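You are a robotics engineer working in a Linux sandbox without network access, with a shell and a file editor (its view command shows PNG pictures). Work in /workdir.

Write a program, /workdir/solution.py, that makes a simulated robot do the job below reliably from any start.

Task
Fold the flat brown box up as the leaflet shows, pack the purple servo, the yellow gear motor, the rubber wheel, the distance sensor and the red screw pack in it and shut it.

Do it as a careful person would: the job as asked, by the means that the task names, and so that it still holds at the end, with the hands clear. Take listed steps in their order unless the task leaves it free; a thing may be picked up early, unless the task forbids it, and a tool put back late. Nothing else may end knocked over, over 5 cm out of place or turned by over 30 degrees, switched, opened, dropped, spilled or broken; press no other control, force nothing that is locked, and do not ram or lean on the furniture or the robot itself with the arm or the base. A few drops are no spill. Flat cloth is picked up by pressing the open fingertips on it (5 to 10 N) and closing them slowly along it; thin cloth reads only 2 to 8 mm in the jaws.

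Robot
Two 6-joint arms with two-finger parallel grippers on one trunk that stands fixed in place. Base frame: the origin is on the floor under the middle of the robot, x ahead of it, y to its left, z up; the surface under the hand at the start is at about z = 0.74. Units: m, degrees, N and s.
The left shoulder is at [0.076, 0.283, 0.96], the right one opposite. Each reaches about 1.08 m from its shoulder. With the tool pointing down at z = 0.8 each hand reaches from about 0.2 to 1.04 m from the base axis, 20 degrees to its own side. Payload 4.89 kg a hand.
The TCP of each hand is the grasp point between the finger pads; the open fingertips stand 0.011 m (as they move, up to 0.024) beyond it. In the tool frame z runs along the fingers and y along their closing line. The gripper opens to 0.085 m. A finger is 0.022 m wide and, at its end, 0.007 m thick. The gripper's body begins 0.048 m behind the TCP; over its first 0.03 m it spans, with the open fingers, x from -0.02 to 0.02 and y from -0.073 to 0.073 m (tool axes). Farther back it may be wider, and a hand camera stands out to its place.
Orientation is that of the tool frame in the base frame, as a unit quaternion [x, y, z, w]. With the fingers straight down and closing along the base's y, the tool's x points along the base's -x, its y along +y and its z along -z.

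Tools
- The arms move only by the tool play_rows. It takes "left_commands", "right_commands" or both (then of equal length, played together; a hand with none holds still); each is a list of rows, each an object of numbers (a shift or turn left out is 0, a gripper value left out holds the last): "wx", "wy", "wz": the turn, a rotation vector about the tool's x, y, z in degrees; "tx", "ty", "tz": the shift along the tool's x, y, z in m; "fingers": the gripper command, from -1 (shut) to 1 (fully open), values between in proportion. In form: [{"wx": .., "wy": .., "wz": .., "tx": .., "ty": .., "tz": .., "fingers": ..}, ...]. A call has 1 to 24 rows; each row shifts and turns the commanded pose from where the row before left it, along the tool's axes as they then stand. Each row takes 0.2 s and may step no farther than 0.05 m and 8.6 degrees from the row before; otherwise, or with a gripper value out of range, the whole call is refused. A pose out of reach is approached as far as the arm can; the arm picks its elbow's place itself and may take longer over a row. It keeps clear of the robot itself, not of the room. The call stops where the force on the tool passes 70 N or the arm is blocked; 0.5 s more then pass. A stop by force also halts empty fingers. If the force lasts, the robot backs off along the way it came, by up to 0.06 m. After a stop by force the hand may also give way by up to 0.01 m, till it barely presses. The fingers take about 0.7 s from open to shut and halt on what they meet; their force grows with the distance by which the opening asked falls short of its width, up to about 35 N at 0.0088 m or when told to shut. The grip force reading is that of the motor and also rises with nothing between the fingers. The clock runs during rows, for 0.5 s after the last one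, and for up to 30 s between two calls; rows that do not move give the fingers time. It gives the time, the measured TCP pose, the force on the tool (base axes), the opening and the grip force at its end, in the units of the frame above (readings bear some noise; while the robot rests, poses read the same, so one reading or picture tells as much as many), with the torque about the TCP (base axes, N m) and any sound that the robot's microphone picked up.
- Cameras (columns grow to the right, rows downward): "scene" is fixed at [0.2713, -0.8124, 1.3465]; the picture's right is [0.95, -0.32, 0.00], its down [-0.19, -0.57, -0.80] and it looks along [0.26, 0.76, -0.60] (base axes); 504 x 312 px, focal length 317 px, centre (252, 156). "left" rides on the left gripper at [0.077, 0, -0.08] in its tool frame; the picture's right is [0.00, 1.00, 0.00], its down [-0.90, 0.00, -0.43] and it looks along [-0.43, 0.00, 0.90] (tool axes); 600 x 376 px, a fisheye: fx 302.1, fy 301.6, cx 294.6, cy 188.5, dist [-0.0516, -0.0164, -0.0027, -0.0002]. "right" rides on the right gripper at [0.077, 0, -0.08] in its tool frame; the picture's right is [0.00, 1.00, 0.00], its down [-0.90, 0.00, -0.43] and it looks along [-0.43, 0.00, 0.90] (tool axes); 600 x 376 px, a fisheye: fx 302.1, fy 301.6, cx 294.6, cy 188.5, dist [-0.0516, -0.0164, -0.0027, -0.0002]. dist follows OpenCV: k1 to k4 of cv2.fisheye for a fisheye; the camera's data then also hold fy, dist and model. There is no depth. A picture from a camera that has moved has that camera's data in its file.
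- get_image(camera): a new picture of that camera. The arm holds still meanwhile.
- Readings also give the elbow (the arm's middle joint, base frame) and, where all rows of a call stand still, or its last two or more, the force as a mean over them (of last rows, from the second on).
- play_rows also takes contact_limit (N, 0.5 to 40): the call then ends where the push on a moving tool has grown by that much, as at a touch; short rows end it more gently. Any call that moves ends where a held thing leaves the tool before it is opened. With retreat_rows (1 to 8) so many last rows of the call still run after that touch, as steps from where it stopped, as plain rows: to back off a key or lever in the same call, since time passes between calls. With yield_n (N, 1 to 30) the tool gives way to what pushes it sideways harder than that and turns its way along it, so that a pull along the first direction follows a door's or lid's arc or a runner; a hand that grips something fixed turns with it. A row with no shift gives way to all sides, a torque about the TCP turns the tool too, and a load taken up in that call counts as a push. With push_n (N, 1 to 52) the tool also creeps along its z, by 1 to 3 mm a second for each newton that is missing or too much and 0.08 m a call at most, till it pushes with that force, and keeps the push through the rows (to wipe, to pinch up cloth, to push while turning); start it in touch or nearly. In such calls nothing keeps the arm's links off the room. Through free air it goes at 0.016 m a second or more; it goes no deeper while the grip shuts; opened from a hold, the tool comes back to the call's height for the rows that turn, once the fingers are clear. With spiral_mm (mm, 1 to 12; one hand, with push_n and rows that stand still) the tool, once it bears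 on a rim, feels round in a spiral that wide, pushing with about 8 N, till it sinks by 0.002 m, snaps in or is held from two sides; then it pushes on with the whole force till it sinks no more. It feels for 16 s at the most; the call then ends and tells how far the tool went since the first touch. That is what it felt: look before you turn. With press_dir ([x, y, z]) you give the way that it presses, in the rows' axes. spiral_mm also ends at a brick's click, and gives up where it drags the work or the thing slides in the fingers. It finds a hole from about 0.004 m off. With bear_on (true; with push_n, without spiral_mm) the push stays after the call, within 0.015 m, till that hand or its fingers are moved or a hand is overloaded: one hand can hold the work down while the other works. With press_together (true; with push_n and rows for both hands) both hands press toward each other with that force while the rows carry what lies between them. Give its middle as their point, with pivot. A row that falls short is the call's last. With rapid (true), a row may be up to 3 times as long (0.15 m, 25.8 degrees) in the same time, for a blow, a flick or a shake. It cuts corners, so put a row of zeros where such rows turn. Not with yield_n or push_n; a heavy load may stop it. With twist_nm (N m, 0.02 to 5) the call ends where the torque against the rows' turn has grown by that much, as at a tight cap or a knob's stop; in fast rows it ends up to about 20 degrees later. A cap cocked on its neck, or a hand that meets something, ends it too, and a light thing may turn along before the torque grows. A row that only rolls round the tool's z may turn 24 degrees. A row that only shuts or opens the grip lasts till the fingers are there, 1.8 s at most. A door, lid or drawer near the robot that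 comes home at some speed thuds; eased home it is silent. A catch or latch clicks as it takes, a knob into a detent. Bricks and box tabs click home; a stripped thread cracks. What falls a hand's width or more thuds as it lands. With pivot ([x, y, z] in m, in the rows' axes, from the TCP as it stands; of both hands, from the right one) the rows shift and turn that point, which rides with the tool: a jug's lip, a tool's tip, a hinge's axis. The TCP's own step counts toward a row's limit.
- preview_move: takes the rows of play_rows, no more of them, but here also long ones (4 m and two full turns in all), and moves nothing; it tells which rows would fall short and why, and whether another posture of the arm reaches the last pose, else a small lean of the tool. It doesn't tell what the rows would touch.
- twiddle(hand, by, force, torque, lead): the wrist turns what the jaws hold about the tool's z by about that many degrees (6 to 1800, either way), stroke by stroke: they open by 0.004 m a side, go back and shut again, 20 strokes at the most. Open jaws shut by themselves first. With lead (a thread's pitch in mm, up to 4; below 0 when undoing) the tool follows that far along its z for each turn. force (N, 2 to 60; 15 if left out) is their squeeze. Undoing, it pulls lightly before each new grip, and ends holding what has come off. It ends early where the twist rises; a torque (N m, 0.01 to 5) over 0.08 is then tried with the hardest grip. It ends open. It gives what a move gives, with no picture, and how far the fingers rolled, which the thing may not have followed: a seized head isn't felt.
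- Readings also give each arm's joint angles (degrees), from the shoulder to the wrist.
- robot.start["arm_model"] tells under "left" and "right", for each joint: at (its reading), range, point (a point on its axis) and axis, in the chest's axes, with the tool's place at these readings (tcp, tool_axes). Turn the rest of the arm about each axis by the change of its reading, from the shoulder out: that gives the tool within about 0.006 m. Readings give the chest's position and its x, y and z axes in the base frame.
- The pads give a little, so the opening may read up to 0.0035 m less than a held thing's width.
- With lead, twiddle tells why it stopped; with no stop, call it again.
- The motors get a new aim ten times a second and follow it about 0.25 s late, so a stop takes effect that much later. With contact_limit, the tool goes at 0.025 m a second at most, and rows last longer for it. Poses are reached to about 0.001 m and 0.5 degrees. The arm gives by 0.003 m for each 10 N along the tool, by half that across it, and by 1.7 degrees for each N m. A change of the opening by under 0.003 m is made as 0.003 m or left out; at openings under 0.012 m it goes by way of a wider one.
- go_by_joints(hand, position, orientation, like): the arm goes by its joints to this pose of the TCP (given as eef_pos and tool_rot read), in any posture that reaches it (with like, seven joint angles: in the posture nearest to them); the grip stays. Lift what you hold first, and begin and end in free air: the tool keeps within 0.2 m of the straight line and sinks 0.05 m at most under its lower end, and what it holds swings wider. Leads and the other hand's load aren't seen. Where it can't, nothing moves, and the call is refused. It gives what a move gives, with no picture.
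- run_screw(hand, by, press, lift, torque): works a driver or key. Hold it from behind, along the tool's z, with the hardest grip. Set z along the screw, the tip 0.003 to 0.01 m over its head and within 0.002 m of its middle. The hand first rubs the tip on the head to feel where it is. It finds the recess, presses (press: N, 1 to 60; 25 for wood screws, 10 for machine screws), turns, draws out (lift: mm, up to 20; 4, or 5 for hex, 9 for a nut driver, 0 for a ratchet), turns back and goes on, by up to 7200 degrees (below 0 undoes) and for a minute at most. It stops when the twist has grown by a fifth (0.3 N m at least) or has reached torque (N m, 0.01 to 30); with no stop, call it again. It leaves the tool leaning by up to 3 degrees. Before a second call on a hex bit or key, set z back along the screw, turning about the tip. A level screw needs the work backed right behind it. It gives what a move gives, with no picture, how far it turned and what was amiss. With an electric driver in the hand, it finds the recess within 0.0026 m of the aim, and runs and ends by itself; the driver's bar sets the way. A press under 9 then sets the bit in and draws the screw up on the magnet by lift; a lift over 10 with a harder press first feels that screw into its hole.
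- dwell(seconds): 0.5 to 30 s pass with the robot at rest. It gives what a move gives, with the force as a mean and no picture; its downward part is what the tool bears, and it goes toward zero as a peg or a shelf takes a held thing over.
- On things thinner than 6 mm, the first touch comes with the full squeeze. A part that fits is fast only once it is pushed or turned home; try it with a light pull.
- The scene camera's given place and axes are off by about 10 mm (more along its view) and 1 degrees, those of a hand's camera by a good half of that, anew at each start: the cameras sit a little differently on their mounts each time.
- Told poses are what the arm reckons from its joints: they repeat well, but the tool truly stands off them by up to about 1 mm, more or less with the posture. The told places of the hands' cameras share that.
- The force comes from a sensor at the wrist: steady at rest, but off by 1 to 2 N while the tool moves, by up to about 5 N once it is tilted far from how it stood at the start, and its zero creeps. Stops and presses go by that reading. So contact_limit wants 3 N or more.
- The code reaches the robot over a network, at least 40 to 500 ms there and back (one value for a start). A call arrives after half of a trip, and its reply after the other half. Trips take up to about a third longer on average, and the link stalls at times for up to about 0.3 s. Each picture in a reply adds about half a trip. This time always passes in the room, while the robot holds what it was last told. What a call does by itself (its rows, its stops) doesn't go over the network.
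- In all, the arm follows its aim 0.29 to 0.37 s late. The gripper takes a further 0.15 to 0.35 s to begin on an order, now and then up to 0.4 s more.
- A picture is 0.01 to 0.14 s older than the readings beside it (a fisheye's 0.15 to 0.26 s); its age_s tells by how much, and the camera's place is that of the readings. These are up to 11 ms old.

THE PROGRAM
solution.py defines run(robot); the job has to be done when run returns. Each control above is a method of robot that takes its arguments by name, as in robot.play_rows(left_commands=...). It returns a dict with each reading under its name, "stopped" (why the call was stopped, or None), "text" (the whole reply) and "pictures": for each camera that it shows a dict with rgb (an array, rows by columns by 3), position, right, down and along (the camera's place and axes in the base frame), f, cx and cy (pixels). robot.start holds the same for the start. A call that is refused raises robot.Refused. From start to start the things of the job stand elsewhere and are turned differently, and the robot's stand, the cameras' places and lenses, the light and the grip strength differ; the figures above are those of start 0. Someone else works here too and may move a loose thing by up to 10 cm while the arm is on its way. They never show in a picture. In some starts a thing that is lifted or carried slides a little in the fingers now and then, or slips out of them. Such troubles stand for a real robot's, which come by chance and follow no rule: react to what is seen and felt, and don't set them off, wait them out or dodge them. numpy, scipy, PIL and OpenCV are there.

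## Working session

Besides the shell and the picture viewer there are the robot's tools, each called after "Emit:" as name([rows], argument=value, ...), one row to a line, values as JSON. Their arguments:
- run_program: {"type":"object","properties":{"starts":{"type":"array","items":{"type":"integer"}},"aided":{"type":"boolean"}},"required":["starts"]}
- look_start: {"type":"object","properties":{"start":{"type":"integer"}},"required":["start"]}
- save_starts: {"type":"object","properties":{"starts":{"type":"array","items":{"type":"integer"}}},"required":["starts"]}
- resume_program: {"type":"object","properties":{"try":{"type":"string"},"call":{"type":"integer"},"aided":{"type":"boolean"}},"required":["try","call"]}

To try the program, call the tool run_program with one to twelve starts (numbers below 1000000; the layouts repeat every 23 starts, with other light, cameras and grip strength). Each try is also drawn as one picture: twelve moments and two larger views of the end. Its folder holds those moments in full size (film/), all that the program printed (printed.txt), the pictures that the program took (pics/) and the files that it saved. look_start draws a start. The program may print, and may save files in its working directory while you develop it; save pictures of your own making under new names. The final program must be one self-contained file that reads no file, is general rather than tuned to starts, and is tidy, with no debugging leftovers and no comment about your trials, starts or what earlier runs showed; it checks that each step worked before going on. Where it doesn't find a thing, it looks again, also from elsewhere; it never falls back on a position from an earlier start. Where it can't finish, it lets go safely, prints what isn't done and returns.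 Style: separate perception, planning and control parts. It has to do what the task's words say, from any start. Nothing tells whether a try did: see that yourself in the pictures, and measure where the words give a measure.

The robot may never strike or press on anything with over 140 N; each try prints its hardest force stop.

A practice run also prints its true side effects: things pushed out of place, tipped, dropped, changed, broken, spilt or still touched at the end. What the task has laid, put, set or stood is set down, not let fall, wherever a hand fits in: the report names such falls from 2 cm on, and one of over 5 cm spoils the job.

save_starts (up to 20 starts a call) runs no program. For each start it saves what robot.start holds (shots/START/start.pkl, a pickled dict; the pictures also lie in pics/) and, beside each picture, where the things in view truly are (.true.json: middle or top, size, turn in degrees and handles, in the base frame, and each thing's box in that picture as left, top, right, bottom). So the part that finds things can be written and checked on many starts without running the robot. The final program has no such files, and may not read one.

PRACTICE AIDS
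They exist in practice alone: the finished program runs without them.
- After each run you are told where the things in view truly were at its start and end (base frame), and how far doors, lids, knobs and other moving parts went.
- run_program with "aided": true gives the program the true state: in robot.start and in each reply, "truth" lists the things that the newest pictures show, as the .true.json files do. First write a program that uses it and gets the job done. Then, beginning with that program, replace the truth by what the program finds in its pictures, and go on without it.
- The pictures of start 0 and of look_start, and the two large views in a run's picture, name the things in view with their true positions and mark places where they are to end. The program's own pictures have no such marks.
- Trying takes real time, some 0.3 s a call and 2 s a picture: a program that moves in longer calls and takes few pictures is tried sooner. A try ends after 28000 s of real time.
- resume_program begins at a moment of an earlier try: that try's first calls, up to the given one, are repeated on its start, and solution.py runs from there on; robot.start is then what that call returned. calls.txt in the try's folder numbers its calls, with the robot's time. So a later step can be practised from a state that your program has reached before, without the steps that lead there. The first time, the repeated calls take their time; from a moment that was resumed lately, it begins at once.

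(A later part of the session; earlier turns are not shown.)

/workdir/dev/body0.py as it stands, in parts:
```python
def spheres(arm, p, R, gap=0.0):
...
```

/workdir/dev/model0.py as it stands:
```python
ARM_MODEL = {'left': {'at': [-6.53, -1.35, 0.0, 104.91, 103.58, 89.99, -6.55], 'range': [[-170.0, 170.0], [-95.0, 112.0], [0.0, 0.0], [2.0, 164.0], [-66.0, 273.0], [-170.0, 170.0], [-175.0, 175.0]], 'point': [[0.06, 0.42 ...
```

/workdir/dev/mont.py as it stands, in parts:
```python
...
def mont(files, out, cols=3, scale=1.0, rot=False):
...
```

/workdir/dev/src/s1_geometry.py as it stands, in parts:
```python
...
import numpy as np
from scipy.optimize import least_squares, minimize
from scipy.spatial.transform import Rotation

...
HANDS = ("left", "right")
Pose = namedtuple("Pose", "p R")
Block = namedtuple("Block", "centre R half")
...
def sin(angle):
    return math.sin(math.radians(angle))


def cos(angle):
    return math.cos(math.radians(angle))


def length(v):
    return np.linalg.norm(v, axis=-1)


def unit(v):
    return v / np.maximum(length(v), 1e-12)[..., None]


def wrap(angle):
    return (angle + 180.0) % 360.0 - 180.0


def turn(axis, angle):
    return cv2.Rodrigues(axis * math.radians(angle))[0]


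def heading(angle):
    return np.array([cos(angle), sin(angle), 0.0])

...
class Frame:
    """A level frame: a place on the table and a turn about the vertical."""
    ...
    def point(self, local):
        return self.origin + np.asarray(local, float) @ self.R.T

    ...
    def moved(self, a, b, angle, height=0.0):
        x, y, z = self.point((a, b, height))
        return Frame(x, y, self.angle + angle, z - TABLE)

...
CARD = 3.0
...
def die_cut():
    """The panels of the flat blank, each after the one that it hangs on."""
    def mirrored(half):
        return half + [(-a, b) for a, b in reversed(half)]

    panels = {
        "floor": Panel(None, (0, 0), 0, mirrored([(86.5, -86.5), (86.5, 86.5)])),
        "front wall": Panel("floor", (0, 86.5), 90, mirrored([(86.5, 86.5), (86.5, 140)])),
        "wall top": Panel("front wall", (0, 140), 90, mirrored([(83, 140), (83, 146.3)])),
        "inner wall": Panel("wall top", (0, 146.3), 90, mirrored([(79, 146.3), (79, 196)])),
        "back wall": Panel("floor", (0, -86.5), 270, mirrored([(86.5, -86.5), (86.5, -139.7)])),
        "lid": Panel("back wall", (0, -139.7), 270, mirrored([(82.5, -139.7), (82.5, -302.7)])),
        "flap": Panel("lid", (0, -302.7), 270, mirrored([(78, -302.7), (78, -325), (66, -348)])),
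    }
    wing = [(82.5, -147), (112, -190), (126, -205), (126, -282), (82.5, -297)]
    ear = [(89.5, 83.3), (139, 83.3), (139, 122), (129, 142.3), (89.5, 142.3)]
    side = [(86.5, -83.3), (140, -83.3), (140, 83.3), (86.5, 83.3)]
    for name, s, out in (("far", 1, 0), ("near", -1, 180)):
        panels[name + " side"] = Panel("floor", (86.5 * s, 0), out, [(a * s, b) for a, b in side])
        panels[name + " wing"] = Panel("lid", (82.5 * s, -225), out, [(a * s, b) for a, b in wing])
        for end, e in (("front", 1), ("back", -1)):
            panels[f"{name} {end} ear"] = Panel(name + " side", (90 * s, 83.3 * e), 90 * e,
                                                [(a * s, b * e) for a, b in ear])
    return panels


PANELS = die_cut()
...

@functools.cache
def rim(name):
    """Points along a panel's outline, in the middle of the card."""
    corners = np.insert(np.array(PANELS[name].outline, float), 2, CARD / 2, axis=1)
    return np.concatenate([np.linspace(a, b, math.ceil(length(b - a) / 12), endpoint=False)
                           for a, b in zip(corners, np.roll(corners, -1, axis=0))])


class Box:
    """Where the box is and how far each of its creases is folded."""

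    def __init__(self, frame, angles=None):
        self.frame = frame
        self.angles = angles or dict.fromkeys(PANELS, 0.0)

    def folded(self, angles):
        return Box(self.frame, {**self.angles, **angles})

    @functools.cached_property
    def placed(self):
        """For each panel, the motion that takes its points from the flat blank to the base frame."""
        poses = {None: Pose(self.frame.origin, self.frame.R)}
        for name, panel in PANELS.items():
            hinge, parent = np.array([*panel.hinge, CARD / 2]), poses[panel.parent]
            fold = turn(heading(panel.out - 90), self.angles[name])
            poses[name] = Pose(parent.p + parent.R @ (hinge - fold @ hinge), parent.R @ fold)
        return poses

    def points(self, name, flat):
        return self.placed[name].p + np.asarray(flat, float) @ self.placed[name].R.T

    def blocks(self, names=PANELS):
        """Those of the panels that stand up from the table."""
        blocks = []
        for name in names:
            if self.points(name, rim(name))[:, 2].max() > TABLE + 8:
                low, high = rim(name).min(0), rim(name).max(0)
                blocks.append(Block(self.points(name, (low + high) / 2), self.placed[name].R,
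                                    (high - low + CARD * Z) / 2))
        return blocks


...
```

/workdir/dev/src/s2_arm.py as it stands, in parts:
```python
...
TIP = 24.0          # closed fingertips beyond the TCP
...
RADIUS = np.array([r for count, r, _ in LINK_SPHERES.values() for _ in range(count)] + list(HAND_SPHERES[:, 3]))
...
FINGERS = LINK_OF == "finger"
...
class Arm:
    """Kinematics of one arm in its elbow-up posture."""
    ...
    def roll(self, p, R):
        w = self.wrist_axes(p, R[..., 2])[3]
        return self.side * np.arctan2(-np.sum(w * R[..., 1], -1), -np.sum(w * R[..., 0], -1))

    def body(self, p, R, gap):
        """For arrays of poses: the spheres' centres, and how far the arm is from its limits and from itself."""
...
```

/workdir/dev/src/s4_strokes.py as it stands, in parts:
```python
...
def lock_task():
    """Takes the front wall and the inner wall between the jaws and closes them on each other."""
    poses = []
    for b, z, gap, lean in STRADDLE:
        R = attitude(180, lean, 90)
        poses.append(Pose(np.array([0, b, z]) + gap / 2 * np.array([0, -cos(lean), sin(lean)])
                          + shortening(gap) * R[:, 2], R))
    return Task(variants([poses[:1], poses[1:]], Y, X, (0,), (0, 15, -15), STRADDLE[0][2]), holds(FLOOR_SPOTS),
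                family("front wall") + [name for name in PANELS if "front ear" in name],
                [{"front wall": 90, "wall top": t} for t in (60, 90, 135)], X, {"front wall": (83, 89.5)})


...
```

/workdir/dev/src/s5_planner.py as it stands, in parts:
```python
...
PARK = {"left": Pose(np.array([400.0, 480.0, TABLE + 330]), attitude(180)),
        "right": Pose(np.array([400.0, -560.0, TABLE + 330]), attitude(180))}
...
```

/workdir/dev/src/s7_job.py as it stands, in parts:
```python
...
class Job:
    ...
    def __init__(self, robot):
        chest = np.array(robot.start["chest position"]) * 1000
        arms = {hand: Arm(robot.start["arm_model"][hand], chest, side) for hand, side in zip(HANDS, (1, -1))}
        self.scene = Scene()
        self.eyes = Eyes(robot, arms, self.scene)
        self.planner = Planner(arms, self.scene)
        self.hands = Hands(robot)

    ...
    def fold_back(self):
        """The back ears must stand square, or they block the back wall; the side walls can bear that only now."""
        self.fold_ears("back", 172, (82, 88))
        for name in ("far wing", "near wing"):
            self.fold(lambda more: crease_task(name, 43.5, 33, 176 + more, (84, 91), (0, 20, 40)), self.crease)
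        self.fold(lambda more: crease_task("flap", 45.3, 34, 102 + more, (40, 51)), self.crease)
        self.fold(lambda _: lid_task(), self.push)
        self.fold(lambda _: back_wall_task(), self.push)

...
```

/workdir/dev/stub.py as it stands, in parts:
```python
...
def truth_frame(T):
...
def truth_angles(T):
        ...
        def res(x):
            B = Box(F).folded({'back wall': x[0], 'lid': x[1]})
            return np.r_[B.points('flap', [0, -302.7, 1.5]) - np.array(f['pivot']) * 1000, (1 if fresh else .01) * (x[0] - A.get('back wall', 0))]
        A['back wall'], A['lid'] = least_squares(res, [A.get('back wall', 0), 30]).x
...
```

View /tmp/m.png

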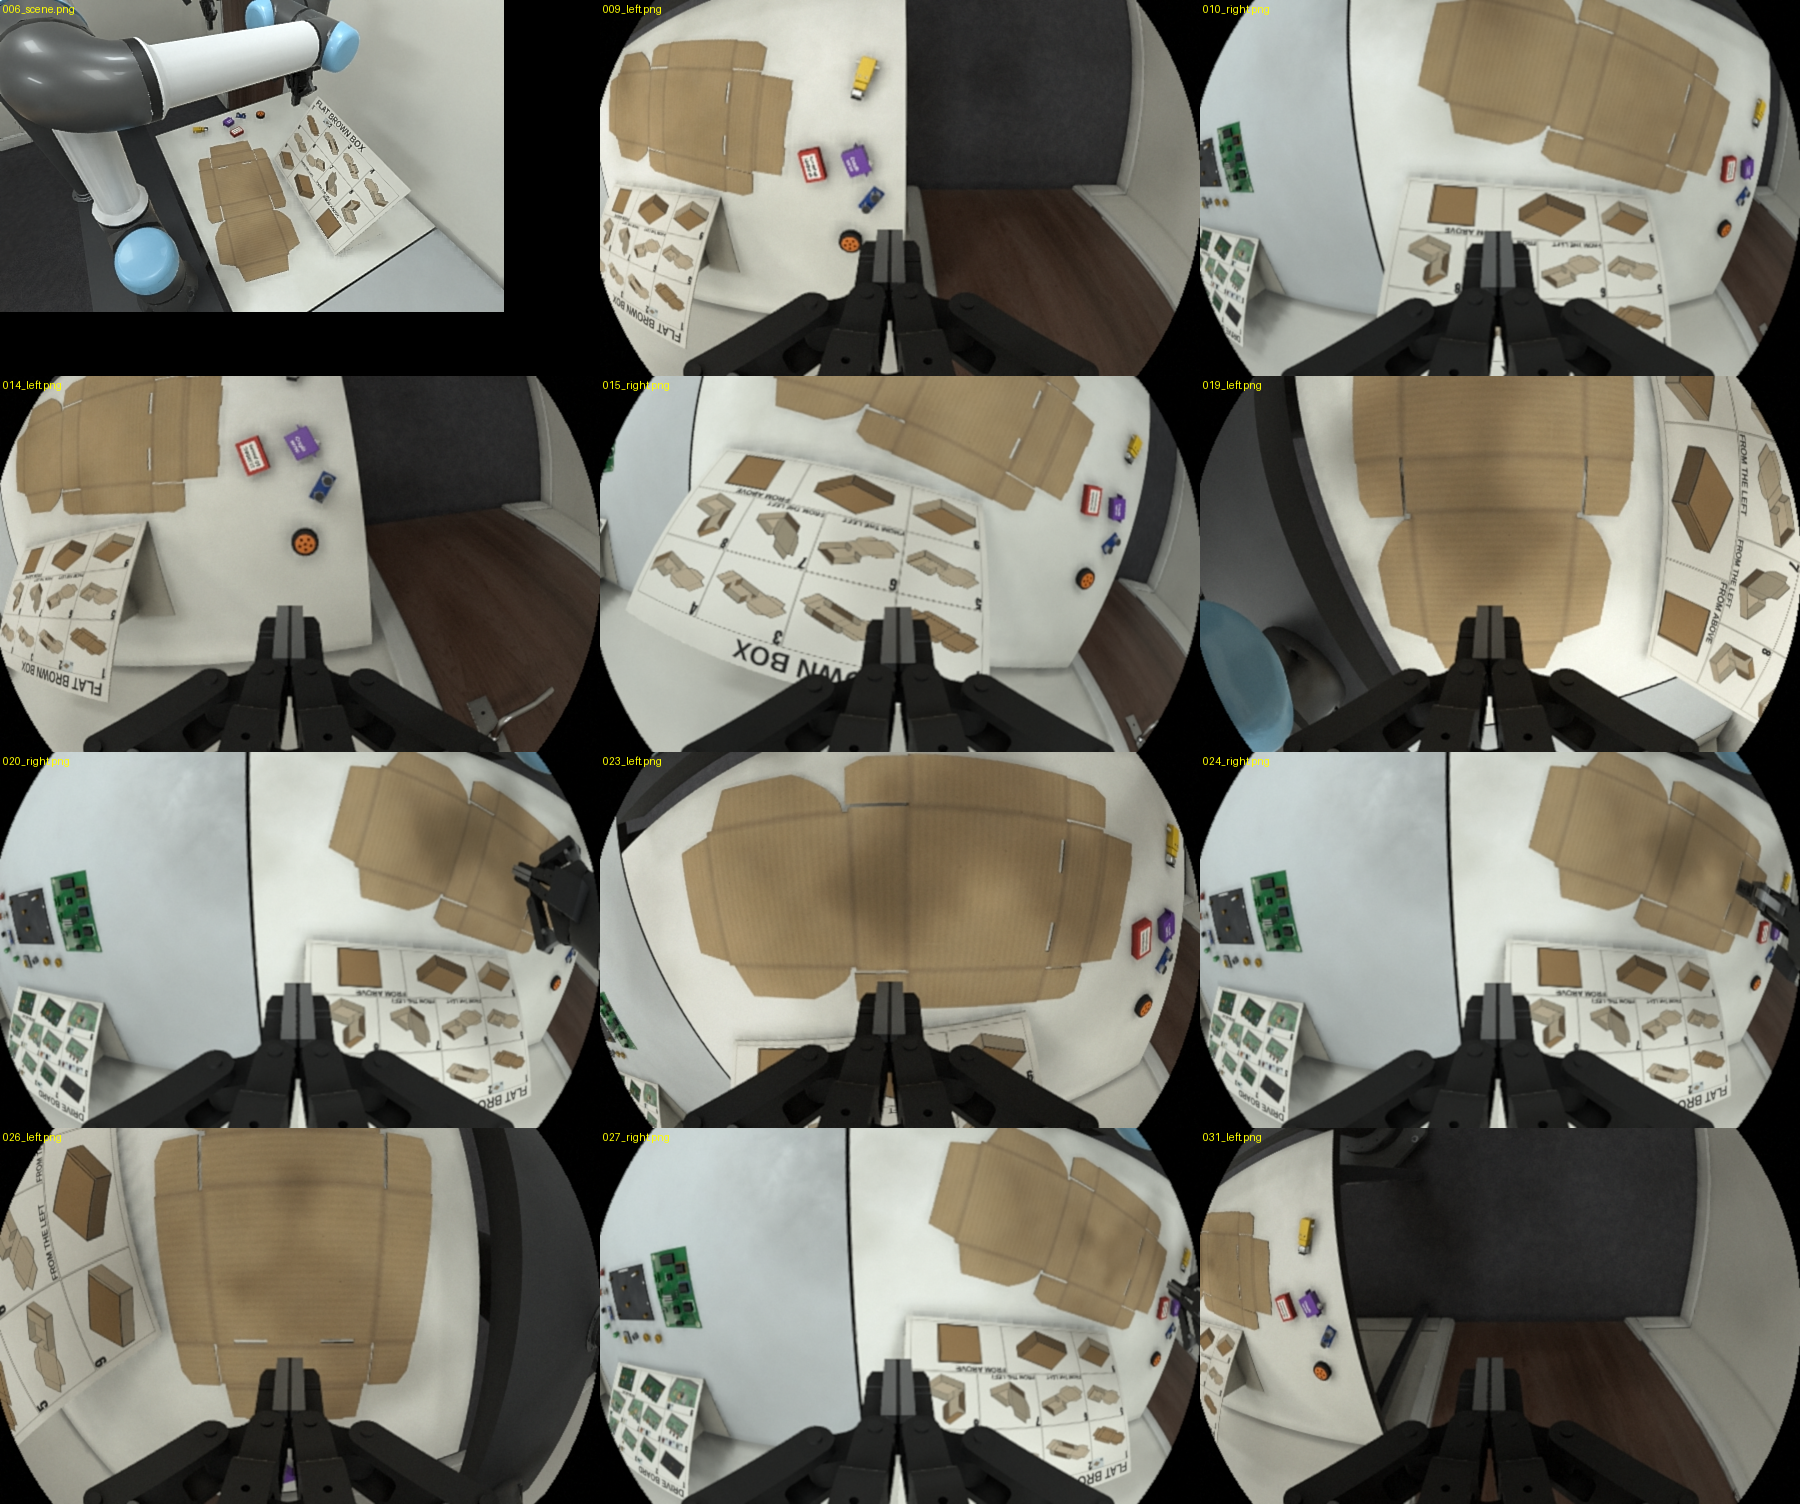

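```bash
cd /workdir/dev; cat > data.py <<'E'
import pickle, glob, cv2, numpy as np
def load(run):
    d = f'/workdir/runs/{run}'; L = pickle.load(open(d + '/rec.pkl', 'rb')); P = sorted(glob.glob(d + '/pics/*.png'), key=lambda f: (int(f.split('/')[-1].split('_')[0]), f))[3:]
    assert len(L) == len(P), (len(L), len(P))
    for l, p in zip(L, P): l['file'] = p
    return L
def picture(l): return {**l['reply']['pictures'][l['camera']], 'rgb': cv2.imread(l['file'])[:, :, ::-1].copy()}
if __name__ == '__main__':
    import sys; from mont import mont
    L = {l['n']: l for l in load(sys.argv[1])}
    mont([L[int(n)]['file'] for n in sys.argv[4:]], '/tmp/m.png', int(sys.argv[2]), float(sys.argv[3]))
E
python3 data.py 054_start42 3 1 100 101 102 173 174 175 329 330 331
```

```text
(no output)
```

View /tmp/m.png

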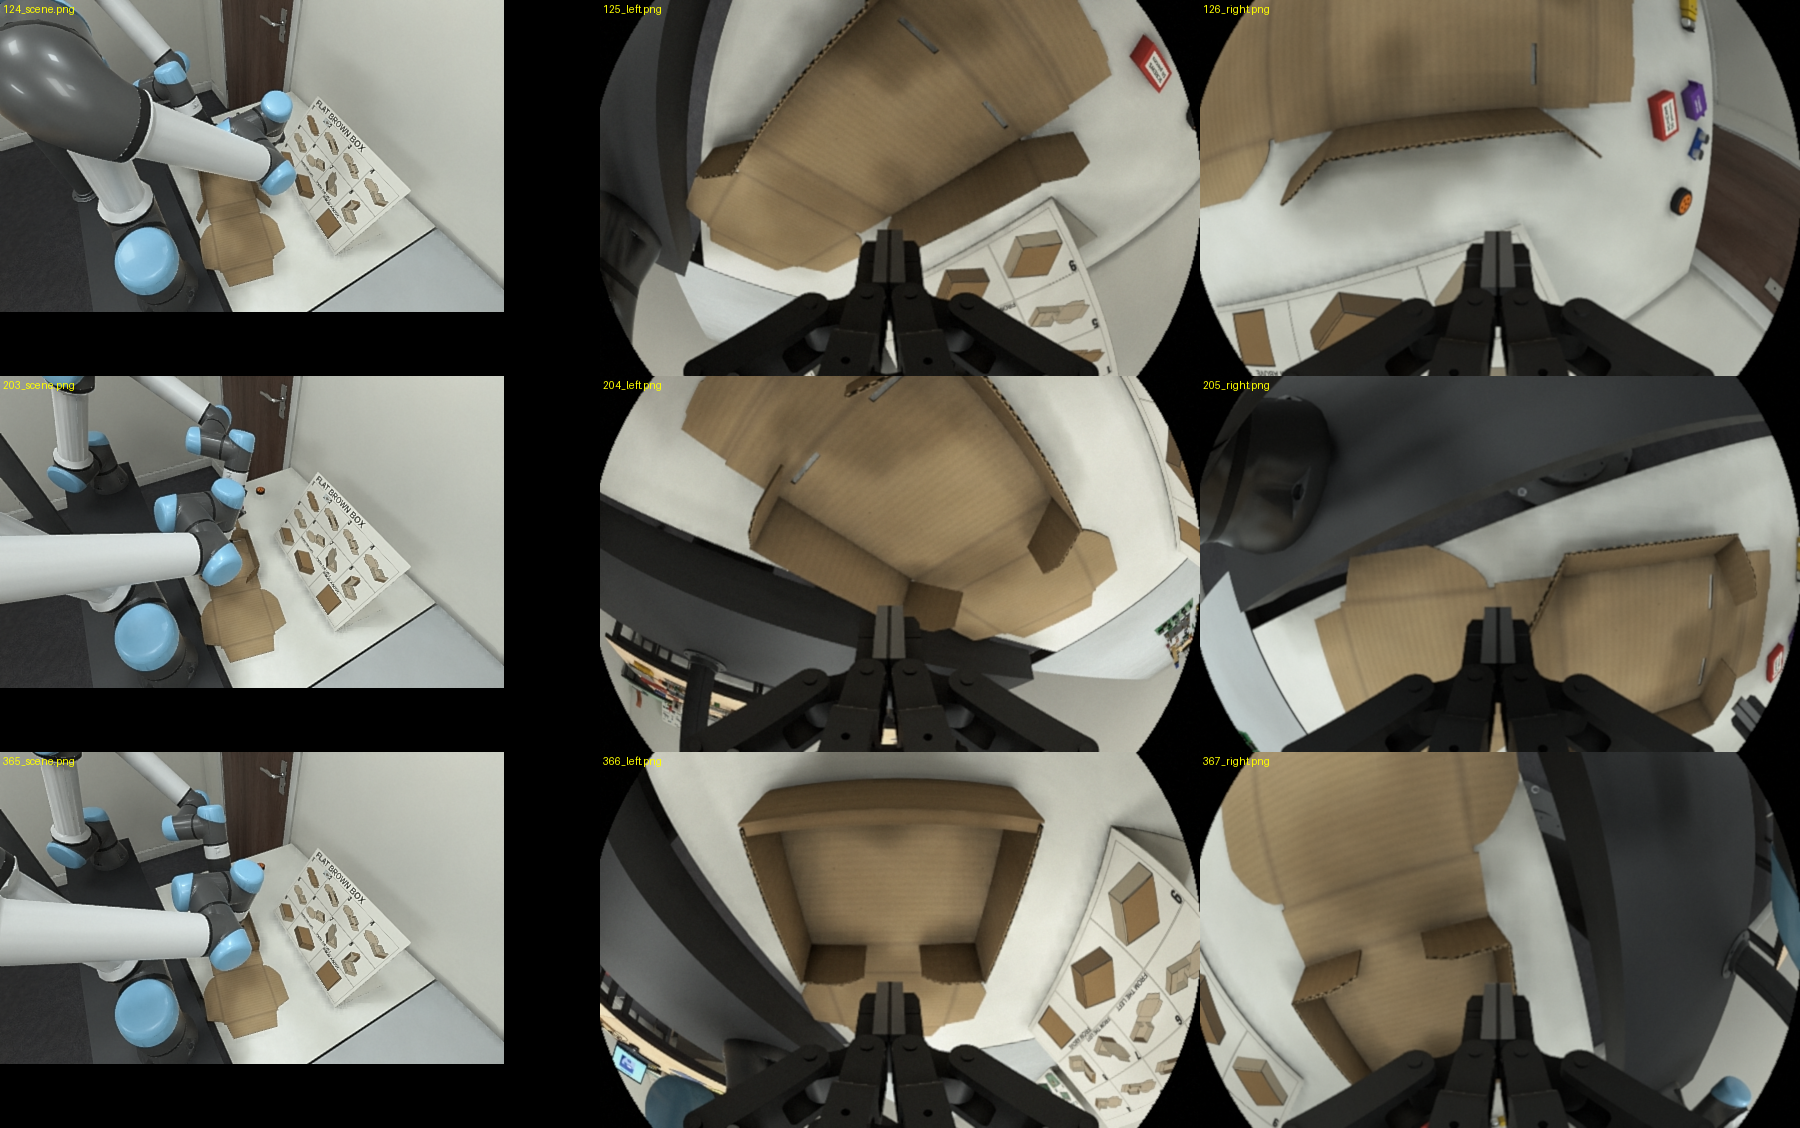

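```bash
cd /workdir/dev; cat > src/s3_perception.py <<'E'
# ------------------------------------------------------ perception: pictures

# How far a camera may sit from its told place (right, down, along) and be turned about those axes.
MOUNT_SPREAD = {"scene": (8, 8, 14, 0.8, 0.8, 0.8), "left": (4, 4, 7, 0.5, 0.5, 0.5), "right": (4, 4, 7, 0.5, 0.5, 0.5)}


def between(value, low, high):
    return (value > low) & (value < high)


def sample(image, pixels, interpolation=cv2.INTER_LINEAR):
    """An image's values at an array of pixel positions; zero outside it."""
    flat = np.float32(pixels).reshape(-1, 2)
    grid = np.resize(flat, (len(flat) // 1000 + 1, 1000, 2))
    values = cv2.remap(image, grid, None, interpolation).reshape(-1, *image.shape[2:])
    return values[:len(flat)].reshape(*pixels.shape[:-1], *image.shape[2:])


class View:
    """One picture, with its camera and the spheres of the robot's body that may hide things in it."""

    def __init__(self, picture, camera, mount, centres, radii):
        self.lens, self.camera, self.mount = picture, camera, mount
        self.told = Pose(np.array(picture["position"]) * 1000,
                         np.column_stack([picture[axis] for axis in ("right", "down", "along")]))
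        self.focal = np.array([picture["f"], picture.get("fy", picture["f"])])
        self.middle = np.array([picture["cx"], picture["cy"]])
        self.clear = self.past(centres, radii)
        rgb = np.float32(picture["rgb"])
        seen = rgb[self.clear] if self.clear.mean() > 0.1 else rgb.reshape(-1, 3)
        self.rgb = rgb / np.maximum(np.median(seen[seen[:, 2] >= np.percentile(seen[:, 2], 88)], axis=0), 40)

    @property
    def pose(self):
        return Pose(self.told.p + self.told.R @ self.mount[:3], self.told.R @ cv2.Rodrigues(np.radians(self.mount[3:]))[0])

    def spread(self, angle):
        """How far from the picture's middle, in focal lengths, a ray at an angle to the axis lands."""
        angle = np.minimum(angle, 1.4)
        return angle * np.polyval([*self.lens["dist"][::-1], 1], angle**2) if "dist" in self.lens else np.tan(angle)

    def project(self, points):
        p, R = self.pose
        local = (points - p) @ R
        radius = np.maximum(np.hypot(local[..., 0], local[..., 1]), 1e-6)
        return self.middle + self.focal * local[..., :2] * (self.spread(np.arctan2(radius, local[..., 2])) / radius)[..., None]

    def rays(self, pixels):
        offset, angles = (pixels - self.middle) / self.focal, np.linspace(0, 1.3, 400)
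        angle = np.interp(length(offset), self.spread(angles), angles)[..., None]
        return np.concatenate([unit(offset) * np.sin(angle), np.cos(angle)], -1) @ self.pose.R.T

    def grain(self, points):
        """The size of a pixel at each point."""
        return length(points - self.pose.p) / self.focal[0]

    def past(self, centres, radii):
        """Which pixels look past all spheres."""
        height, width = self.lens["rgb"].shape[:2]
        pixels = np.stack(np.meshgrid(np.arange(1.5, width, 4), np.arange(1.5, height, 4)), -1)
        toward = centres - self.pose.p
        hidden = self.rays(pixels) @ toward.T > np.sqrt(np.maximum(length(toward)**2 - radii**2, 0))
        return cv2.resize(np.uint8(hidden.any(-1)), (width, height), interpolation=cv2.INTER_NEAREST) == 0

    @functools.cached_property
    def evidence(self):
        """1 where the picture shows brown card, -1 where it shows something pale, 0 where it cannot tell."""
        red, green, blue = cv2.split(cv2.GaussianBlur(self.rgb, (0, 0), 0.8))
        warmth = (red - blue) / (red + blue + 0.02)
        card = between(warmth, 0.15, 0.6) & between((green - blue) / np.maximum(red - blue, 0.01), 0.4, 0.8) & (red > 0.12)
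        pale = between(warmth, -0.12, 0.1) & (green > 0.3)
        return (np.float32(card) - pale) * self.clear

    @functools.cached_property
    def ridges(self):
        """How plainly an edge runs through each pixel, as a vector at twice the angle of its normal."""
        light = cv2.GaussianBlur(np.log(self.rgb[..., 1] + 0.08), (0, 0), 0.7)
        down, right = np.gradient(light)
        tensor = cv2.GaussianBlur(cv2.merge([right**2 - down**2, 2 * right * down, right**2 + down**2]), (0, 0), 1.3)
        on_card = cv2.dilate(np.uint8(self.evidence > 0), np.ones((5, 5))) * self.clear
        return tensor[..., :2] * (on_card / (tensor[..., 2] + np.float32(0.05**2)))[..., None]

    def outline(self, box):
        """The model's points on the box's silhouette, as (panel, flat points, outward normals in the picture)."""
        faces = {name: np.stack([rim(name) - CARD / 2 * Z, rim(name) + CARD / 2 * Z]) for name in PANELS}
        pixels = {name: self.project(box.points(name, faces[name])) for name in PANELS}
        covered = np.zeros(self.clear.shape, np.uint8)
        for polygon in itertools.chain(*pixels.values()):
            cv2.fillPoly(covered, [np.int32(16 * polygon)], 1, shift=4)
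        for name, side in itertools.product(PANELS, (1, -1)):
            normal = side * self.normals(box, name)
            outer = np.argmax(np.sum(pixels[name] * normal, -1), 0), np.arange(len(normal))
            free = sample(1 - covered, pixels[name][outer] + 3 * normal, cv2.INTER_NEAREST) > 0
            yield name, faces[name][outer][free], normal[free]

    def normals(self, box, name):
        along = self.project(box.points(name, rim(name) + tangents(name))) - self.project(box.points(name, rim(name)))
        return unit(along[..., ::-1] * (1, -1))

    def edges(self, box, reach):
        """Where card meets table within reach of the model's silhouette: (panel, flat points, normals, pixels)."""
        warmth = self.rgb[..., 0] - self.rgb[..., 2]
        steps = np.arange(-32, 32.1, 0.5)
        for name, flat, normal in self.outline(box):
            if len(flat):
                points = box.points(name, flat)
                line = self.project(points)[:, None] + steps[:, None] * normal[:, None]
                kinds = sample(self.evidence, line)
                drop = -gaussian_filter1d(sample(warmth, line), 1.6, order=1)
                near = np.abs(steps) < 1.5 + reach / self.grain(points)[:, None]
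                valid = (np.roll(kinds, 5, 1) > 0.5) & (np.roll(kinds, -6, 1) < -0.5) & near & (np.abs(steps) < 29)
                peak = valid & (drop >= np.roll(drop, 1, 1)) & (drop > np.roll(drop, -1, 1))
                rows = np.flatnonzero(peak.any(1))
                k = np.argmax(np.where(peak, drop, -1), 1)[rows]
                low, top, high = (drop[rows, k + d] for d in (-1, 0, 1))
                offset = 0.25 * (high - low) / (2 * top - low - high)
                yield name, flat[rows], normal[rows], line[rows, k] + offset[:, None] * normal[rows]


# ------------------------------------------------------- perception: the box

def best_frame(views, points, signs, frame, stages):
    """Searches round a frame, in ever finer stages (reach, step, turn, its step), for points to lie on card."""
    for reach, step, swing, swing_step in stages:
        offsets = np.arange(-reach, reach + 0.1, step)
        shifts = np.array(list(itertools.product(offsets, offsets, [0])))
        best = (-np.inf, None)
        for angle in np.arange(-swing, swing + 0.1, swing_step):
            placed = frame.point(points @ turn(Z, angle).T) + (shifts @ frame.R.T)[:, None]
            score = sum(sample(view.evidence, view.project(placed)) @ signs for view in views)
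            score = score - 1e-3 * (length(shifts) + 3 * abs(angle))
            best = max(best, (score.max(), frame.moved(*shifts[np.argmax(score), :2], angle)), key=lambda b: b[0])
        score, frame = best
    return score, frame


def surface(box):
    """Points spread evenly over the box's panels, in the box frame."""
    return box.frame.local(np.concatenate([box.points(name, spots(name)) for name in PANELS]))


def fit_box(box, views, reaches, mounts=()):
    """Brings the box's frame, its folded creases and the named cameras' mounts in line with the edges seen."""
    creases = [name for name, angle in box.angles.items() if abs(angle) > 3]
    free = {view.camera: view.mount for view in views if view.camera in mounts}
    usual = np.array([box.angles[name] for name in creases] + [0.0] * 6 * len(free))
    spread = np.concatenate([[3.0] * len(creases), *(MOUNT_SPREAD[camera] for camera in free)])
    x, anchor = np.concatenate([[0, 0, 0], usual[:len(creases)], *free.values()]), box

    def model(x):
        for k, mount in enumerate(free.values()):
            mount[:] = x[3 + len(creases) + 6 * k:][:6]
        return Box(anchor.frame.moved(*x[:3]), {**anchor.angles, **dict(zip(creases, x[3:]))})

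    def misses(x):
        box, errors = model(x), []
        for view, groups, normal, pixel in found:
            points = np.concatenate([box.points(name, flat) for name, flat in groups])
            errors.append(np.sum((view.project(points) - pixel) * normal, 1) / np.hypot(0.6, 0.6 / view.grain(points)))
        return np.concatenate([np.zeros(0), *errors])

    def residuals(x):
        errors = misses(x) / softness
        return np.concatenate([np.sign(errors) * np.sqrt(np.log1p(errors**2)) * softness, x[:3] / 30, (x[3:] - usual) / spread])

    for reach in reaches:
        found, softness = [], max(reach / 4, 1.0)
        for view in views:
            edges = list(view.edges(model(x), reach))
            if edges:
                names, flats, normals, pixels = zip(*edges)
                found.append((view, list(zip(names, flats)), np.concatenate(normals), np.concatenate(pixels)))
        x = least_squares(residuals, x, ftol=1e-3, x_scale="jac").x
    return model(x), misses(x)
E
python3 - <<'E'
s=open('/workdir/dev/src/s1_geometry.py').read()
s=s.replace('''def turn(axis, angle):
    return cv2.Rodrigues(axis * math.radians(angle))[0]
''','''def turn(axis, angle):
    """The rotation about a unit axis, for one angle or an array of them."""
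    x, y, z = axis
    cross, angle = np.array([[0, -z, y], [z, 0, -x], [-y, x, 0]]), np.radians(angle)[..., None, None]
    return np.eye(3) + np.sin(angle) * cross + (1 - np.cos(angle)) * (cross @ cross)
''')
old=s[s.index('@functools.cache\ndef rim'):s.index('class Box:')]
new='''@functools.cache
def border(name):
    """Points along a panel's outline, in the middle of the card, and the outline's direction at each."""
    corners = np.insert(np.array(PANELS[name].outline, float), 2, CARD / 2, axis=1)
    return np.array([(a + (k + 0.5) / count * (b - a), unit(b - a)) for a, b in zip(corners, np.roll(corners, -1, axis=0))
                     for count in [math.ceil(length(b - a) / 9)] for k in range(count)])


def rim(name):
    return border(name)[:, 0]


def tangents(name):
    return border(name)[:, 1]


@functools.cache
def spots(name):
    """Points spread over a panel."""
    polygon = np.float32(PANELS[name].outline)
    return np.array([(a, b, CARD / 2) for a in range(-130, 131, 26) for b in range(-338, 200, 24)
                     if cv2.pointPolygonTest(polygon, (a, b), False) > 0]).reshape(-1, 3)


'''
s=s.replace(old,new)
s=s.replace('''            poses[name] = Pose(parent.p + parent.R @ (hinge - fold @ hinge), parent.R @ fold)
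''','''            poses[name] = Pose(parent.p + parent.R @ hinge - parent.R @ fold @ hinge, parent.R @ fold)
''')
s=s.replace('''        return self.placed[name].p + np.asarray(flat, float) @ self.placed[name].R.T
''','''        """Where points of the flat blank are now; for arrays of angles, a set of points for each."""
        p, R = self.placed[name]
        return p[..., None, :] + np.asarray(flat, float) @ np.swapaxes(R, -1, -2)
''')
s=s.replace("blocks.append(Block(self.points(name, (low + high) / 2), self.placed[name].R,","blocks.append(Block(self.points(name, (low + high) / 2)[0], self.placed[name].R,")
s=s.replace("from scipy.optimize import least_squares, minimize\n","from scipy.ndimage import gaussian_filter1d\nfrom scipy.optimize import least_squares\n")
open('/workdir/dev/src/s1_geometry.py','w').write(s)
s=open('/workdir/dev/stub.py').read()
s=s.replace("B.points('flap', [0, -302.7, 1.5]) -","B.points('flap', [0, -302.7, 1.5])[0] -")
open('/workdir/dev/stub.py','w').write(s)
E
cat > off.py <<'E'
import glob, pickle, time, sys
_src = ''.join(open(f).read() for f in sorted(glob.glob('/workdir/dev/src/s*.py'))) + open('/workdir/dev/model0.py').read() + open('/workdir/dev/stub.py').read()
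open('/tmp/all.py', 'w').write(_src); exec(compile(_src, '/tmp/all.py', 'exec'))
import data
np.set_printoptions(suppress=True, linewidth=200, precision=2)
ARMS = {h: Arm(ARM_MODEL[h], np.array([0, 0, 960.]), s) for h, s in zip(HANDS, (1, -1))}
CAM_R = np.array([[0, 1, 0], [-0.9027, 0, -0.4303], [-0.4303, 0, 0.9027]]).T
def tool_of(pic):
    R = np.column_stack([pic[k] for k in ('right', 'down', 'along')]) @ CAM_R.T
    return Pose(pic['position'] * 1000 - R @ [77, 0, -80 - TIP], R)
def poses_at(L, k):
    if 'poses' in L[k]: return L[k]['poses'], L[k]['gaps']
    P = dict(PARK); n = L[k]['n']
    for l in L[max(k - 2, 0):k + 3]:
        if abs(l['n'] - n) <= 2 and l['camera'] != 'scene': P[l['camera']] = tool_of(l['reply']['pictures'][l['camera']])
    return P, dict.fromkeys(HANDS, 0.)
def view_of(L, k, mounts):
    P, G = poses_at(L, k); c = L[k]['camera']
    C = [ARMS[h].body(*P[h], G[h])[0] for h in HANDS]; keep = np.concatenate([FINGERS | (h != c) for h in HANDS])
    return View(data.picture(L[k]), c, mounts[c], np.concatenate(C)[keep], np.tile(RADIUS, 2)[keep] + np.where(np.repeat(HANDS, len(RADIUS)) == c, 2, 10)[keep])
def truth_at(L, k0, k1):
    T = {}
    for l in L[k0:k1]: T.update({t['name']: t for t in l['reply']['truth']})
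    return T
def err(F, G): return np.array([*G.local(F.origin)[:2], wrap(F.angle - G.angle)])
def draw(v, box=None, ev=False):
    im = np.uint8(np.clip(v.rgb * 200, 0, 255))[:, :, ::-1].copy()
    if ev: im[v.evidence > 0] = im[v.evidence > 0] // 2 + (0, 100, 0); im[v.evidence < 0] = im[v.evidence < 0] // 2 + (100, 0, 0); im[~v.clear] //= 3
    for n in PANELS if box else []:
        cv2.polylines(im, [np.int32(16 * v.project(box.points(n, rim(n))))], True, (0, 0, 255), 1, cv2.LINE_AA, 4)
    return im
def tile(ims, cols=3, out='/tmp/m.png', s=1):
    h = max(i.shape[0] for i in ims); w = max(i.shape[1] for i in ims); W = np.zeros((h * -(-len(ims) // cols), w * cols, 3), np.uint8)
    for k, i in enumerate(ims): W[k // cols * h:, k % cols * w:][:i.shape[0], :i.shape[1]] = i
    cv2.imwrite(out, cv2.resize(W, None, fx=s, fy=s, interpolation=cv2.INTER_AREA))
RUNS = [f'054_start{s}' for s in (42, 32, 40, 35, 29)] + [f'053_start{s}' for s in (25, 41, 27)]
E
cat > t1.py <<'E'
from off import *
for run in RUNS:
    L = data.load(run); M = {c: np.zeros(6) for c in MOUNT_SPREAD}; t0 = time.time()
    N = next((k for k in range(1, len(L)) if L[k]['camera'] == 'scene'), len(L))
    V = [view_of(L, k, M) for k in range(N)]; G = truth_frame(truth_at(L, 0, N)); t1 = time.time()
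    P = surface(Box(Frame(0, 0, 0)))
    s, F = best_frame(V[:5], P[::3], np.ones(len(P[::3])), Frame(600, -100, 0), [(480, 40, 180, 15)])
    s, F = best_frame(V[:5], P, np.ones(len(P)), F, [(40, 10, 15, 5), (9, 3, 4, 1)]); t2 = time.time()
    e0 = err(F, G)
    B, m = fit_box(Box(F), V, (30, 15, 8, 4, 3), MOUNT_SPREAD); t3 = time.time()
    print(run, N, f'{s / len(P):.2f}', e0, err(B.frame, G), len(m), f'{np.median(abs(m)):.2f}', f't {t1 - t0:.1f} {t2 - t1:.1f} {t3 - t2:.1f}'); print('   ', *M.values())
    pickle.dump((M, B.frame.origin, B.frame.angle), open(f'/tmp/cal_{run}.pkl', 'wb'))
    if run == RUNS[0]: tile([draw(v, B, True) for v in V[:9]], s=.8)
E
python3 t1.py
```

```text
054_start42 17 2.87 [   1.07 -127.56  178.56] [  -2.   -150.41  178.61] 1067 1.07 t 0.3 0.3 1.9
    [ 2.12  2.2  -5.17 -0.41  0.14 -0.21] [  3.79  -1.02 -11.82   0.05  -0.34   0.4 ] [-0.44  7.66 -2.87  1.3  -0.29  0.16]
054_start32 17 3.89 [-9.24 -7.52  0.48] [-0.04  0.07  0.15] 2258 0.72 t 0.3 0.3 1.6
    [-2.6  -0.64  6.19  0.39 -0.03 -1.08] [ 5.46  7.39 13.38  0.06 -0.43 -0.4 ] [ 0.62 -0.09 -4.33 -0.87 -0.19  0.66]
054_start40 17 2.84 [ -12.82 -145.93  175.35] [  -4.51 -148.97  178.31] 1010 1.28 t 0.3 0.3 1.7
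    [-2.47 -3.75  0.85  0.24 -0.06  0.67] [-2.15  6.65  3.91 -0.11 -0.18 -0.06] [  9.11   8.11 -15.6    0.95   0.61  -0.67]
054_start35 17 3.96 [  -6.4  -137.67  178.49] [  -3.15 -150.6   178.58] 1099 1.13 t 0.3 0.3 1.8
    [-7.91  4.94  1.51 -0.    1.3  -0.17] [ 4.03  1.76  3.15  0.12 -0.15  0.07] [ 8.53 13.23  2.25  0.44  0.24 -0.38]
054_start29 17 3.27 [-1.12  4.04  0.12] [-0.32  0.6   0.15] 1807 0.50 t 0.3 0.4 1.6
    [-2.65  3.65 -2.72 -0.6  -0.2   0.39] [-0.16  1.62  2.57  0.21 -0.72  0.31] [-0.06 -2.81  4.9  -0.35 -0.43 -0.29]
053_start25 11 3.57 [   4.81 -148.55 -176.63] [   2.9  -148.49 -178.75] 858 1.09 t 0.2 0.3 1.3
    [ -0.26   1.86 -10.22   0.67   0.16  -1.58] [ 2.41  2.13 -7.85 -0.64  0.44  0.04] [-2.26 -3.67 -2.58  0.    0.12 -0.44]
053_start41 11 3.99 [ 0.77 -5.29 -0.  ] [-0.85  0.26 -0.3 ] 1446 0.54 t 0.2 0.3 1.1
    [-11.02  10.22  -8.3   -0.38   0.63   1.06] [ 4.28  3.04 -9.01  0.34  0.05  0.02] [-2.42 -2.3  -4.94  0.21 -0.15 -0.26]
053_start27 11 3.63 [ 0.98  6.37 -0.69] [ 0.09  2.54 -0.13] 1511 0.57 t 0.2 0.3 1.1
    [-9.5   0.18 -1.8  -1.14  0.12  0.06] [-0.35 -1.18 -0.85  0.08 -0.15  0.11] [ 7.13  1.83  3.18  0.25 -0.5  -0.53]
```

```bash
cd /workdir/dev; cat > t2.py <<'E'
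from off import *
acc = 0; wt = 0
a, b = np.meshgrid(np.arange(-150, 150, .35), np.arange(-360, 210, .35), indexing='ij')
for run in RUNS[:5]:
    L = data.load(run); M = {c: np.zeros(6) for c in MOUNT_SPREAD}
    N = next((k for k in range(1, len(L)) if L[k]['camera'] == 'scene'), len(L))
    V = [view_of(L, k, M) for k in range(N)]; G = truth_frame(truth_at(L, 0, N))
    B, m = fit_box(Box(G), V, (30, 15, 8, 4, 3), MOUNT_SPREAD)
    print(run, err(B.frame, G), len(m), f'{np.median(abs(m)):.2f}')
    P = B.frame.point(np.stack([a, b, 0 * a + 2.5], -1))
    for v in V[5:]:
        uv = v.project(P); w = sample(np.float32(v.clear & (v.rgb[..., 0] > .2)), uv, cv2.INTER_NEAREST) * (unit(v.pose.p - P)[..., 2] / v.grain(P)) ** 8
        acc = acc + sample(v.rgb, uv, cv2.INTER_CUBIC) * w[..., None]; wt = wt + w
im = np.uint8(np.clip(acc / wt[..., None] * 230, 0, 255))[:, :, ::-1].copy(); cv2.imwrite('/tmp/blank.png', im)
for n, p in PANELS.items():
    cv2.polylines(im, [np.int32(16 * (np.array(p.outline)[:, ::-1] + (360, 150)) / .35)], True, (0, 0, 255), 1, cv2.LINE_AA, 4)
cv2.imwrite('/tmp/m.png', im)
E
python3 t2.py
```

```text
054_start42 [ 0.79 -0.11 -0.02] 2198 0.64
054_start32 [-0.04  0.08  0.15] 2259 0.72
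054_start40 [ 0.39 -0.29 -0.23] 2015 0.79
054_start35 [ 0.08 -1.08 -0.36] 2016 0.64
054_start29 [-0.32  0.61  0.14] 1805 0.50
```

View /tmp/m.png

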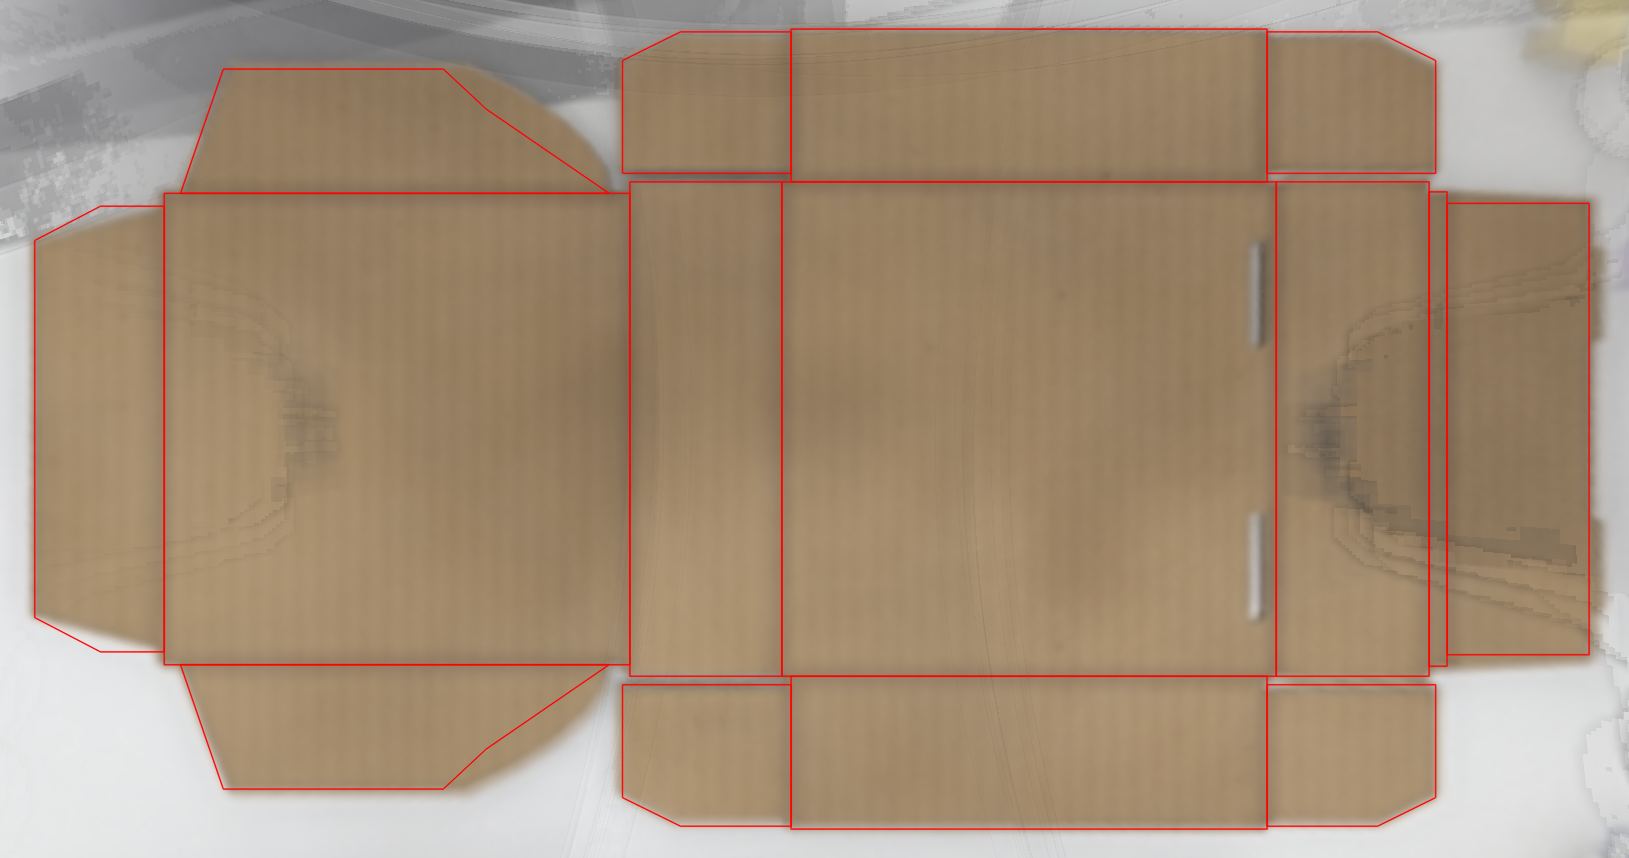

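```bash
cd /workdir/dev; python3 - <<'E'
s=open('/workdir/dev/src/s1_geometry.py').read()
s=s.replace("mirrored([(79, 146.3), (79, 196)]))","mirrored([(83, 146.3), (81, 196), (64, 196), (63, 199.5), (33, 199.5), (32, 196)]))")
s=s.replace("[(78, -302.7), (78, -325), (66, -348)]","[(78, -302.7), (66, -348)]")
s=s.replace("wing = [(82.5, -147), (112, -190), (126, -205), (126, -282), (82.5, -297)]","wing = [(82.5, -146), (97, -151), (111, -164), (121, -181), (127, -199), (127, -282), (82.5, -297)]")
open('/workdir/dev/src/s1_geometry.py','w').write(s)
E
cat > t3.py <<'E'
from off import *
from collections import defaultdict
D = defaultdict(list)
for run in RUNS:
    L = data.load(run); M = {c: np.zeros(6) for c in MOUNT_SPREAD}
    N = next((k for k in range(1, len(L)) if L[k]['camera'] == 'scene'), len(L))
    V = [view_of(L, k, M) for k in range(N)]; G = truth_frame(truth_at(L, 0, N))
    B, m = fit_box(Box(G), V, (30, 15, 8, 4, 3), MOUNT_SPREAD)
    print(run, err(B.frame, G), len(m), f'{np.median(abs(m)):.2f}', *M.values())
    pickle.dump((M, B.frame.origin, B.frame.angle), open(f'/tmp/cal_{run}.pkl', 'wb'))
    for v in V[1:]:
        for name, flat, n, px in v.edges(B, 5):
            for f, ni, p in zip(flat, n, px):
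                P = B.points(name, f)[0]; g = v.grain(P)
                if g > 1.5: continue
                k = np.argmin(length(rim(name)[:, :2] - f[:2])); t = tangents(name)[k]; o = np.cross(t, Z); o *= np.sign(o @ (f - rim(name).mean(0)))
                J = (v.project(B.points(name, f + o)[0]) - v.project(P)) @ ni
                if J > .3: D[name.replace('far ', '').replace('near ', '').replace('front ear', 'ear').replace('back ear', 'ear'), round(abs(f[0])), round(abs(f[1]))].append((p - v.project(P)) @ ni / J)
last = None
for k in sorted(D):
    if len(D[k]) < 6: continue
    if k[0] != last: print('\n' + k[0], end=': '); last = k[0]
    print(f'({k[1]},{k[2]}){np.median(D[k]):+.1f}', end=' ')
E
python3 t3.py
```

```text
054_start42 [ 0.71 -0.35 -0.05] 2437 0.49 [  8.08   1.5  -15.43  -0.07   0.78  -0.63] [  2.88  -2.08 -14.18  -0.08  -0.17   0.37] [-0.59 -1.26 -8.48  0.11 -0.39  0.2 ]
054_start32 [ 0.1  -0.46  0.18] 2526 0.49 [-2.16 -1.24  3.53  0.38 -0.08 -1.05] [ 4.34  7.2  12.82  0.06 -0.32 -0.45] [ 1.21 -0.74 -5.22 -1.01 -0.26  0.61]
054_start40 [ 0.69 -0.7  -0.27] 2254 0.61 [  4.14  -2.19 -14.98   0.45  -0.04  -0.78] [-1.88  4.76  3.58 -0.55 -0.3  -0.05] [  5.4    1.14 -19.71   0.2    0.5   -0.12]
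054_start35 [-0.02 -1.45 -0.38] 2231 0.49 [  8.93  15.03 -11.65   0.56   0.61   0.84] [ 3.04  0.36  1.51 -0.22 -0.1   0.21] [ 8.07 -1.11 -5.22 -0.87 -0.09  0.23]
054_start29 [ 0.08  0.24 -0.09] 2024 0.43 [-2.35  3.83  1.27 -0.61 -0.1   0.37] [-0.78  0.94  2.12  0.1  -0.66  0.31] [-0.2  -2.95  4.58 -0.41 -0.42 -0.3 ]
053_start25 [1.23 0.67 0.15] 1799 0.51 [ -4.85  -2.95 -17.27   0.42   0.55  -1.28] [ 3.03  1.71 -7.98 -0.68  0.44 -0.07] [ 1.1  -5.85 -5.39 -0.36 -0.24 -0.28]
053_start41 [-1.06 -0.21 -0.29] 1563 0.40 [-15.14  10.75 -11.59  -0.35   0.75   1.04] [ 4.81  3.85 -8.51  0.42 -0.05  0.05] [-2.56 -2.97 -4.93  0.15 -0.16 -0.24]
053_start27 [ 0.06  2.36 -0.05] 1674 0.44 [-8.17  1.72 -1.07 -1.04  0.08 -0.11] [-0.08 -2.63 -0.15 -0.05 -0.17  0.08] [ 7.92  2.43  2.64  0.28 -0.56 -0.54]

back wall: (82,140)+1.4 
ear: (90,88)-1.9 (90,138)-1.4 (93,142)+1.0 (101,142)+0.8 (109,142)+0.9 (117,142)+0.8 (125,142)+0.8 (131,139)-0.6 (134,132)-0.6 (137,125)-0.6 (139,87)-1.2 (139,95)-1.2 (139,103)-1.2 (139,110)-1.2 (139,118)-1.2 
flap: (0,348)+0.1 (9,348)+0.2 (18,348)+0.2 (26,348)+0.2 (35,348)+0.2 (44,348)+0.3 (53,348)+0.3 (62,348)+0.2 (67,344)-0.3 (69,337)-0.2 (71,329)-0.1 (73,322)-0.1 (75,314)-0.2 (77,306)+0.0 
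front wall: (82,140)+3.0 
inner wall: (4,196)+1.4 (12,196)+1.4 (20,196)+1.3 (28,196)+1.5 (37,200)+0.7 (44,200)+0.9 (52,200)+0.8 (59,200)+0.8 (64,198)+1.2 (68,196)+1.5 (77,196)+1.2 (81,192)+0.1 (82,159)+0.6 (82,167)+0.6 (82,175)+0.3 (82,184)+0.2 (83,150)+0.8 
lid: (78,303)+1.5 (82,144)+0.4 (82,298)+0.8 
side: (140,0)-0.3 (140,9)-0.3 (140,18)-0.2 (140,26)-0.2 (140,35)-0.2 (140,44)-0.2 (140,53)-0.2 (140,61)-0.3 (140,70)-0.3 (140,79)-0.4 
wall top: (83,143)+0.8 
wing: (86,147)-0.6 (86,296)-0.1 (93,150)-0.3 (94,293)-0.6 (99,153)-0.8 (101,291)-0.9 (104,158)-0.8 (108,288)-1.4 (109,162)-1.4 (113,167)-1.6 (116,172)-1.5 (116,286)-1.8 (119,178)-1.2 (122,184)-1.0 (123,283)-2.1 (124,190)-0.0 (126,196)+0.7 (127,203)+0.2 (127,211)+0.3 (127,220)+0.2 (127,228)+0.3 (127,236)+0.3 (127,245)+0.4 (127,253)+0.4 (127,261)+0.4 (127,270)+0.5 (127,278)-0.0 
```

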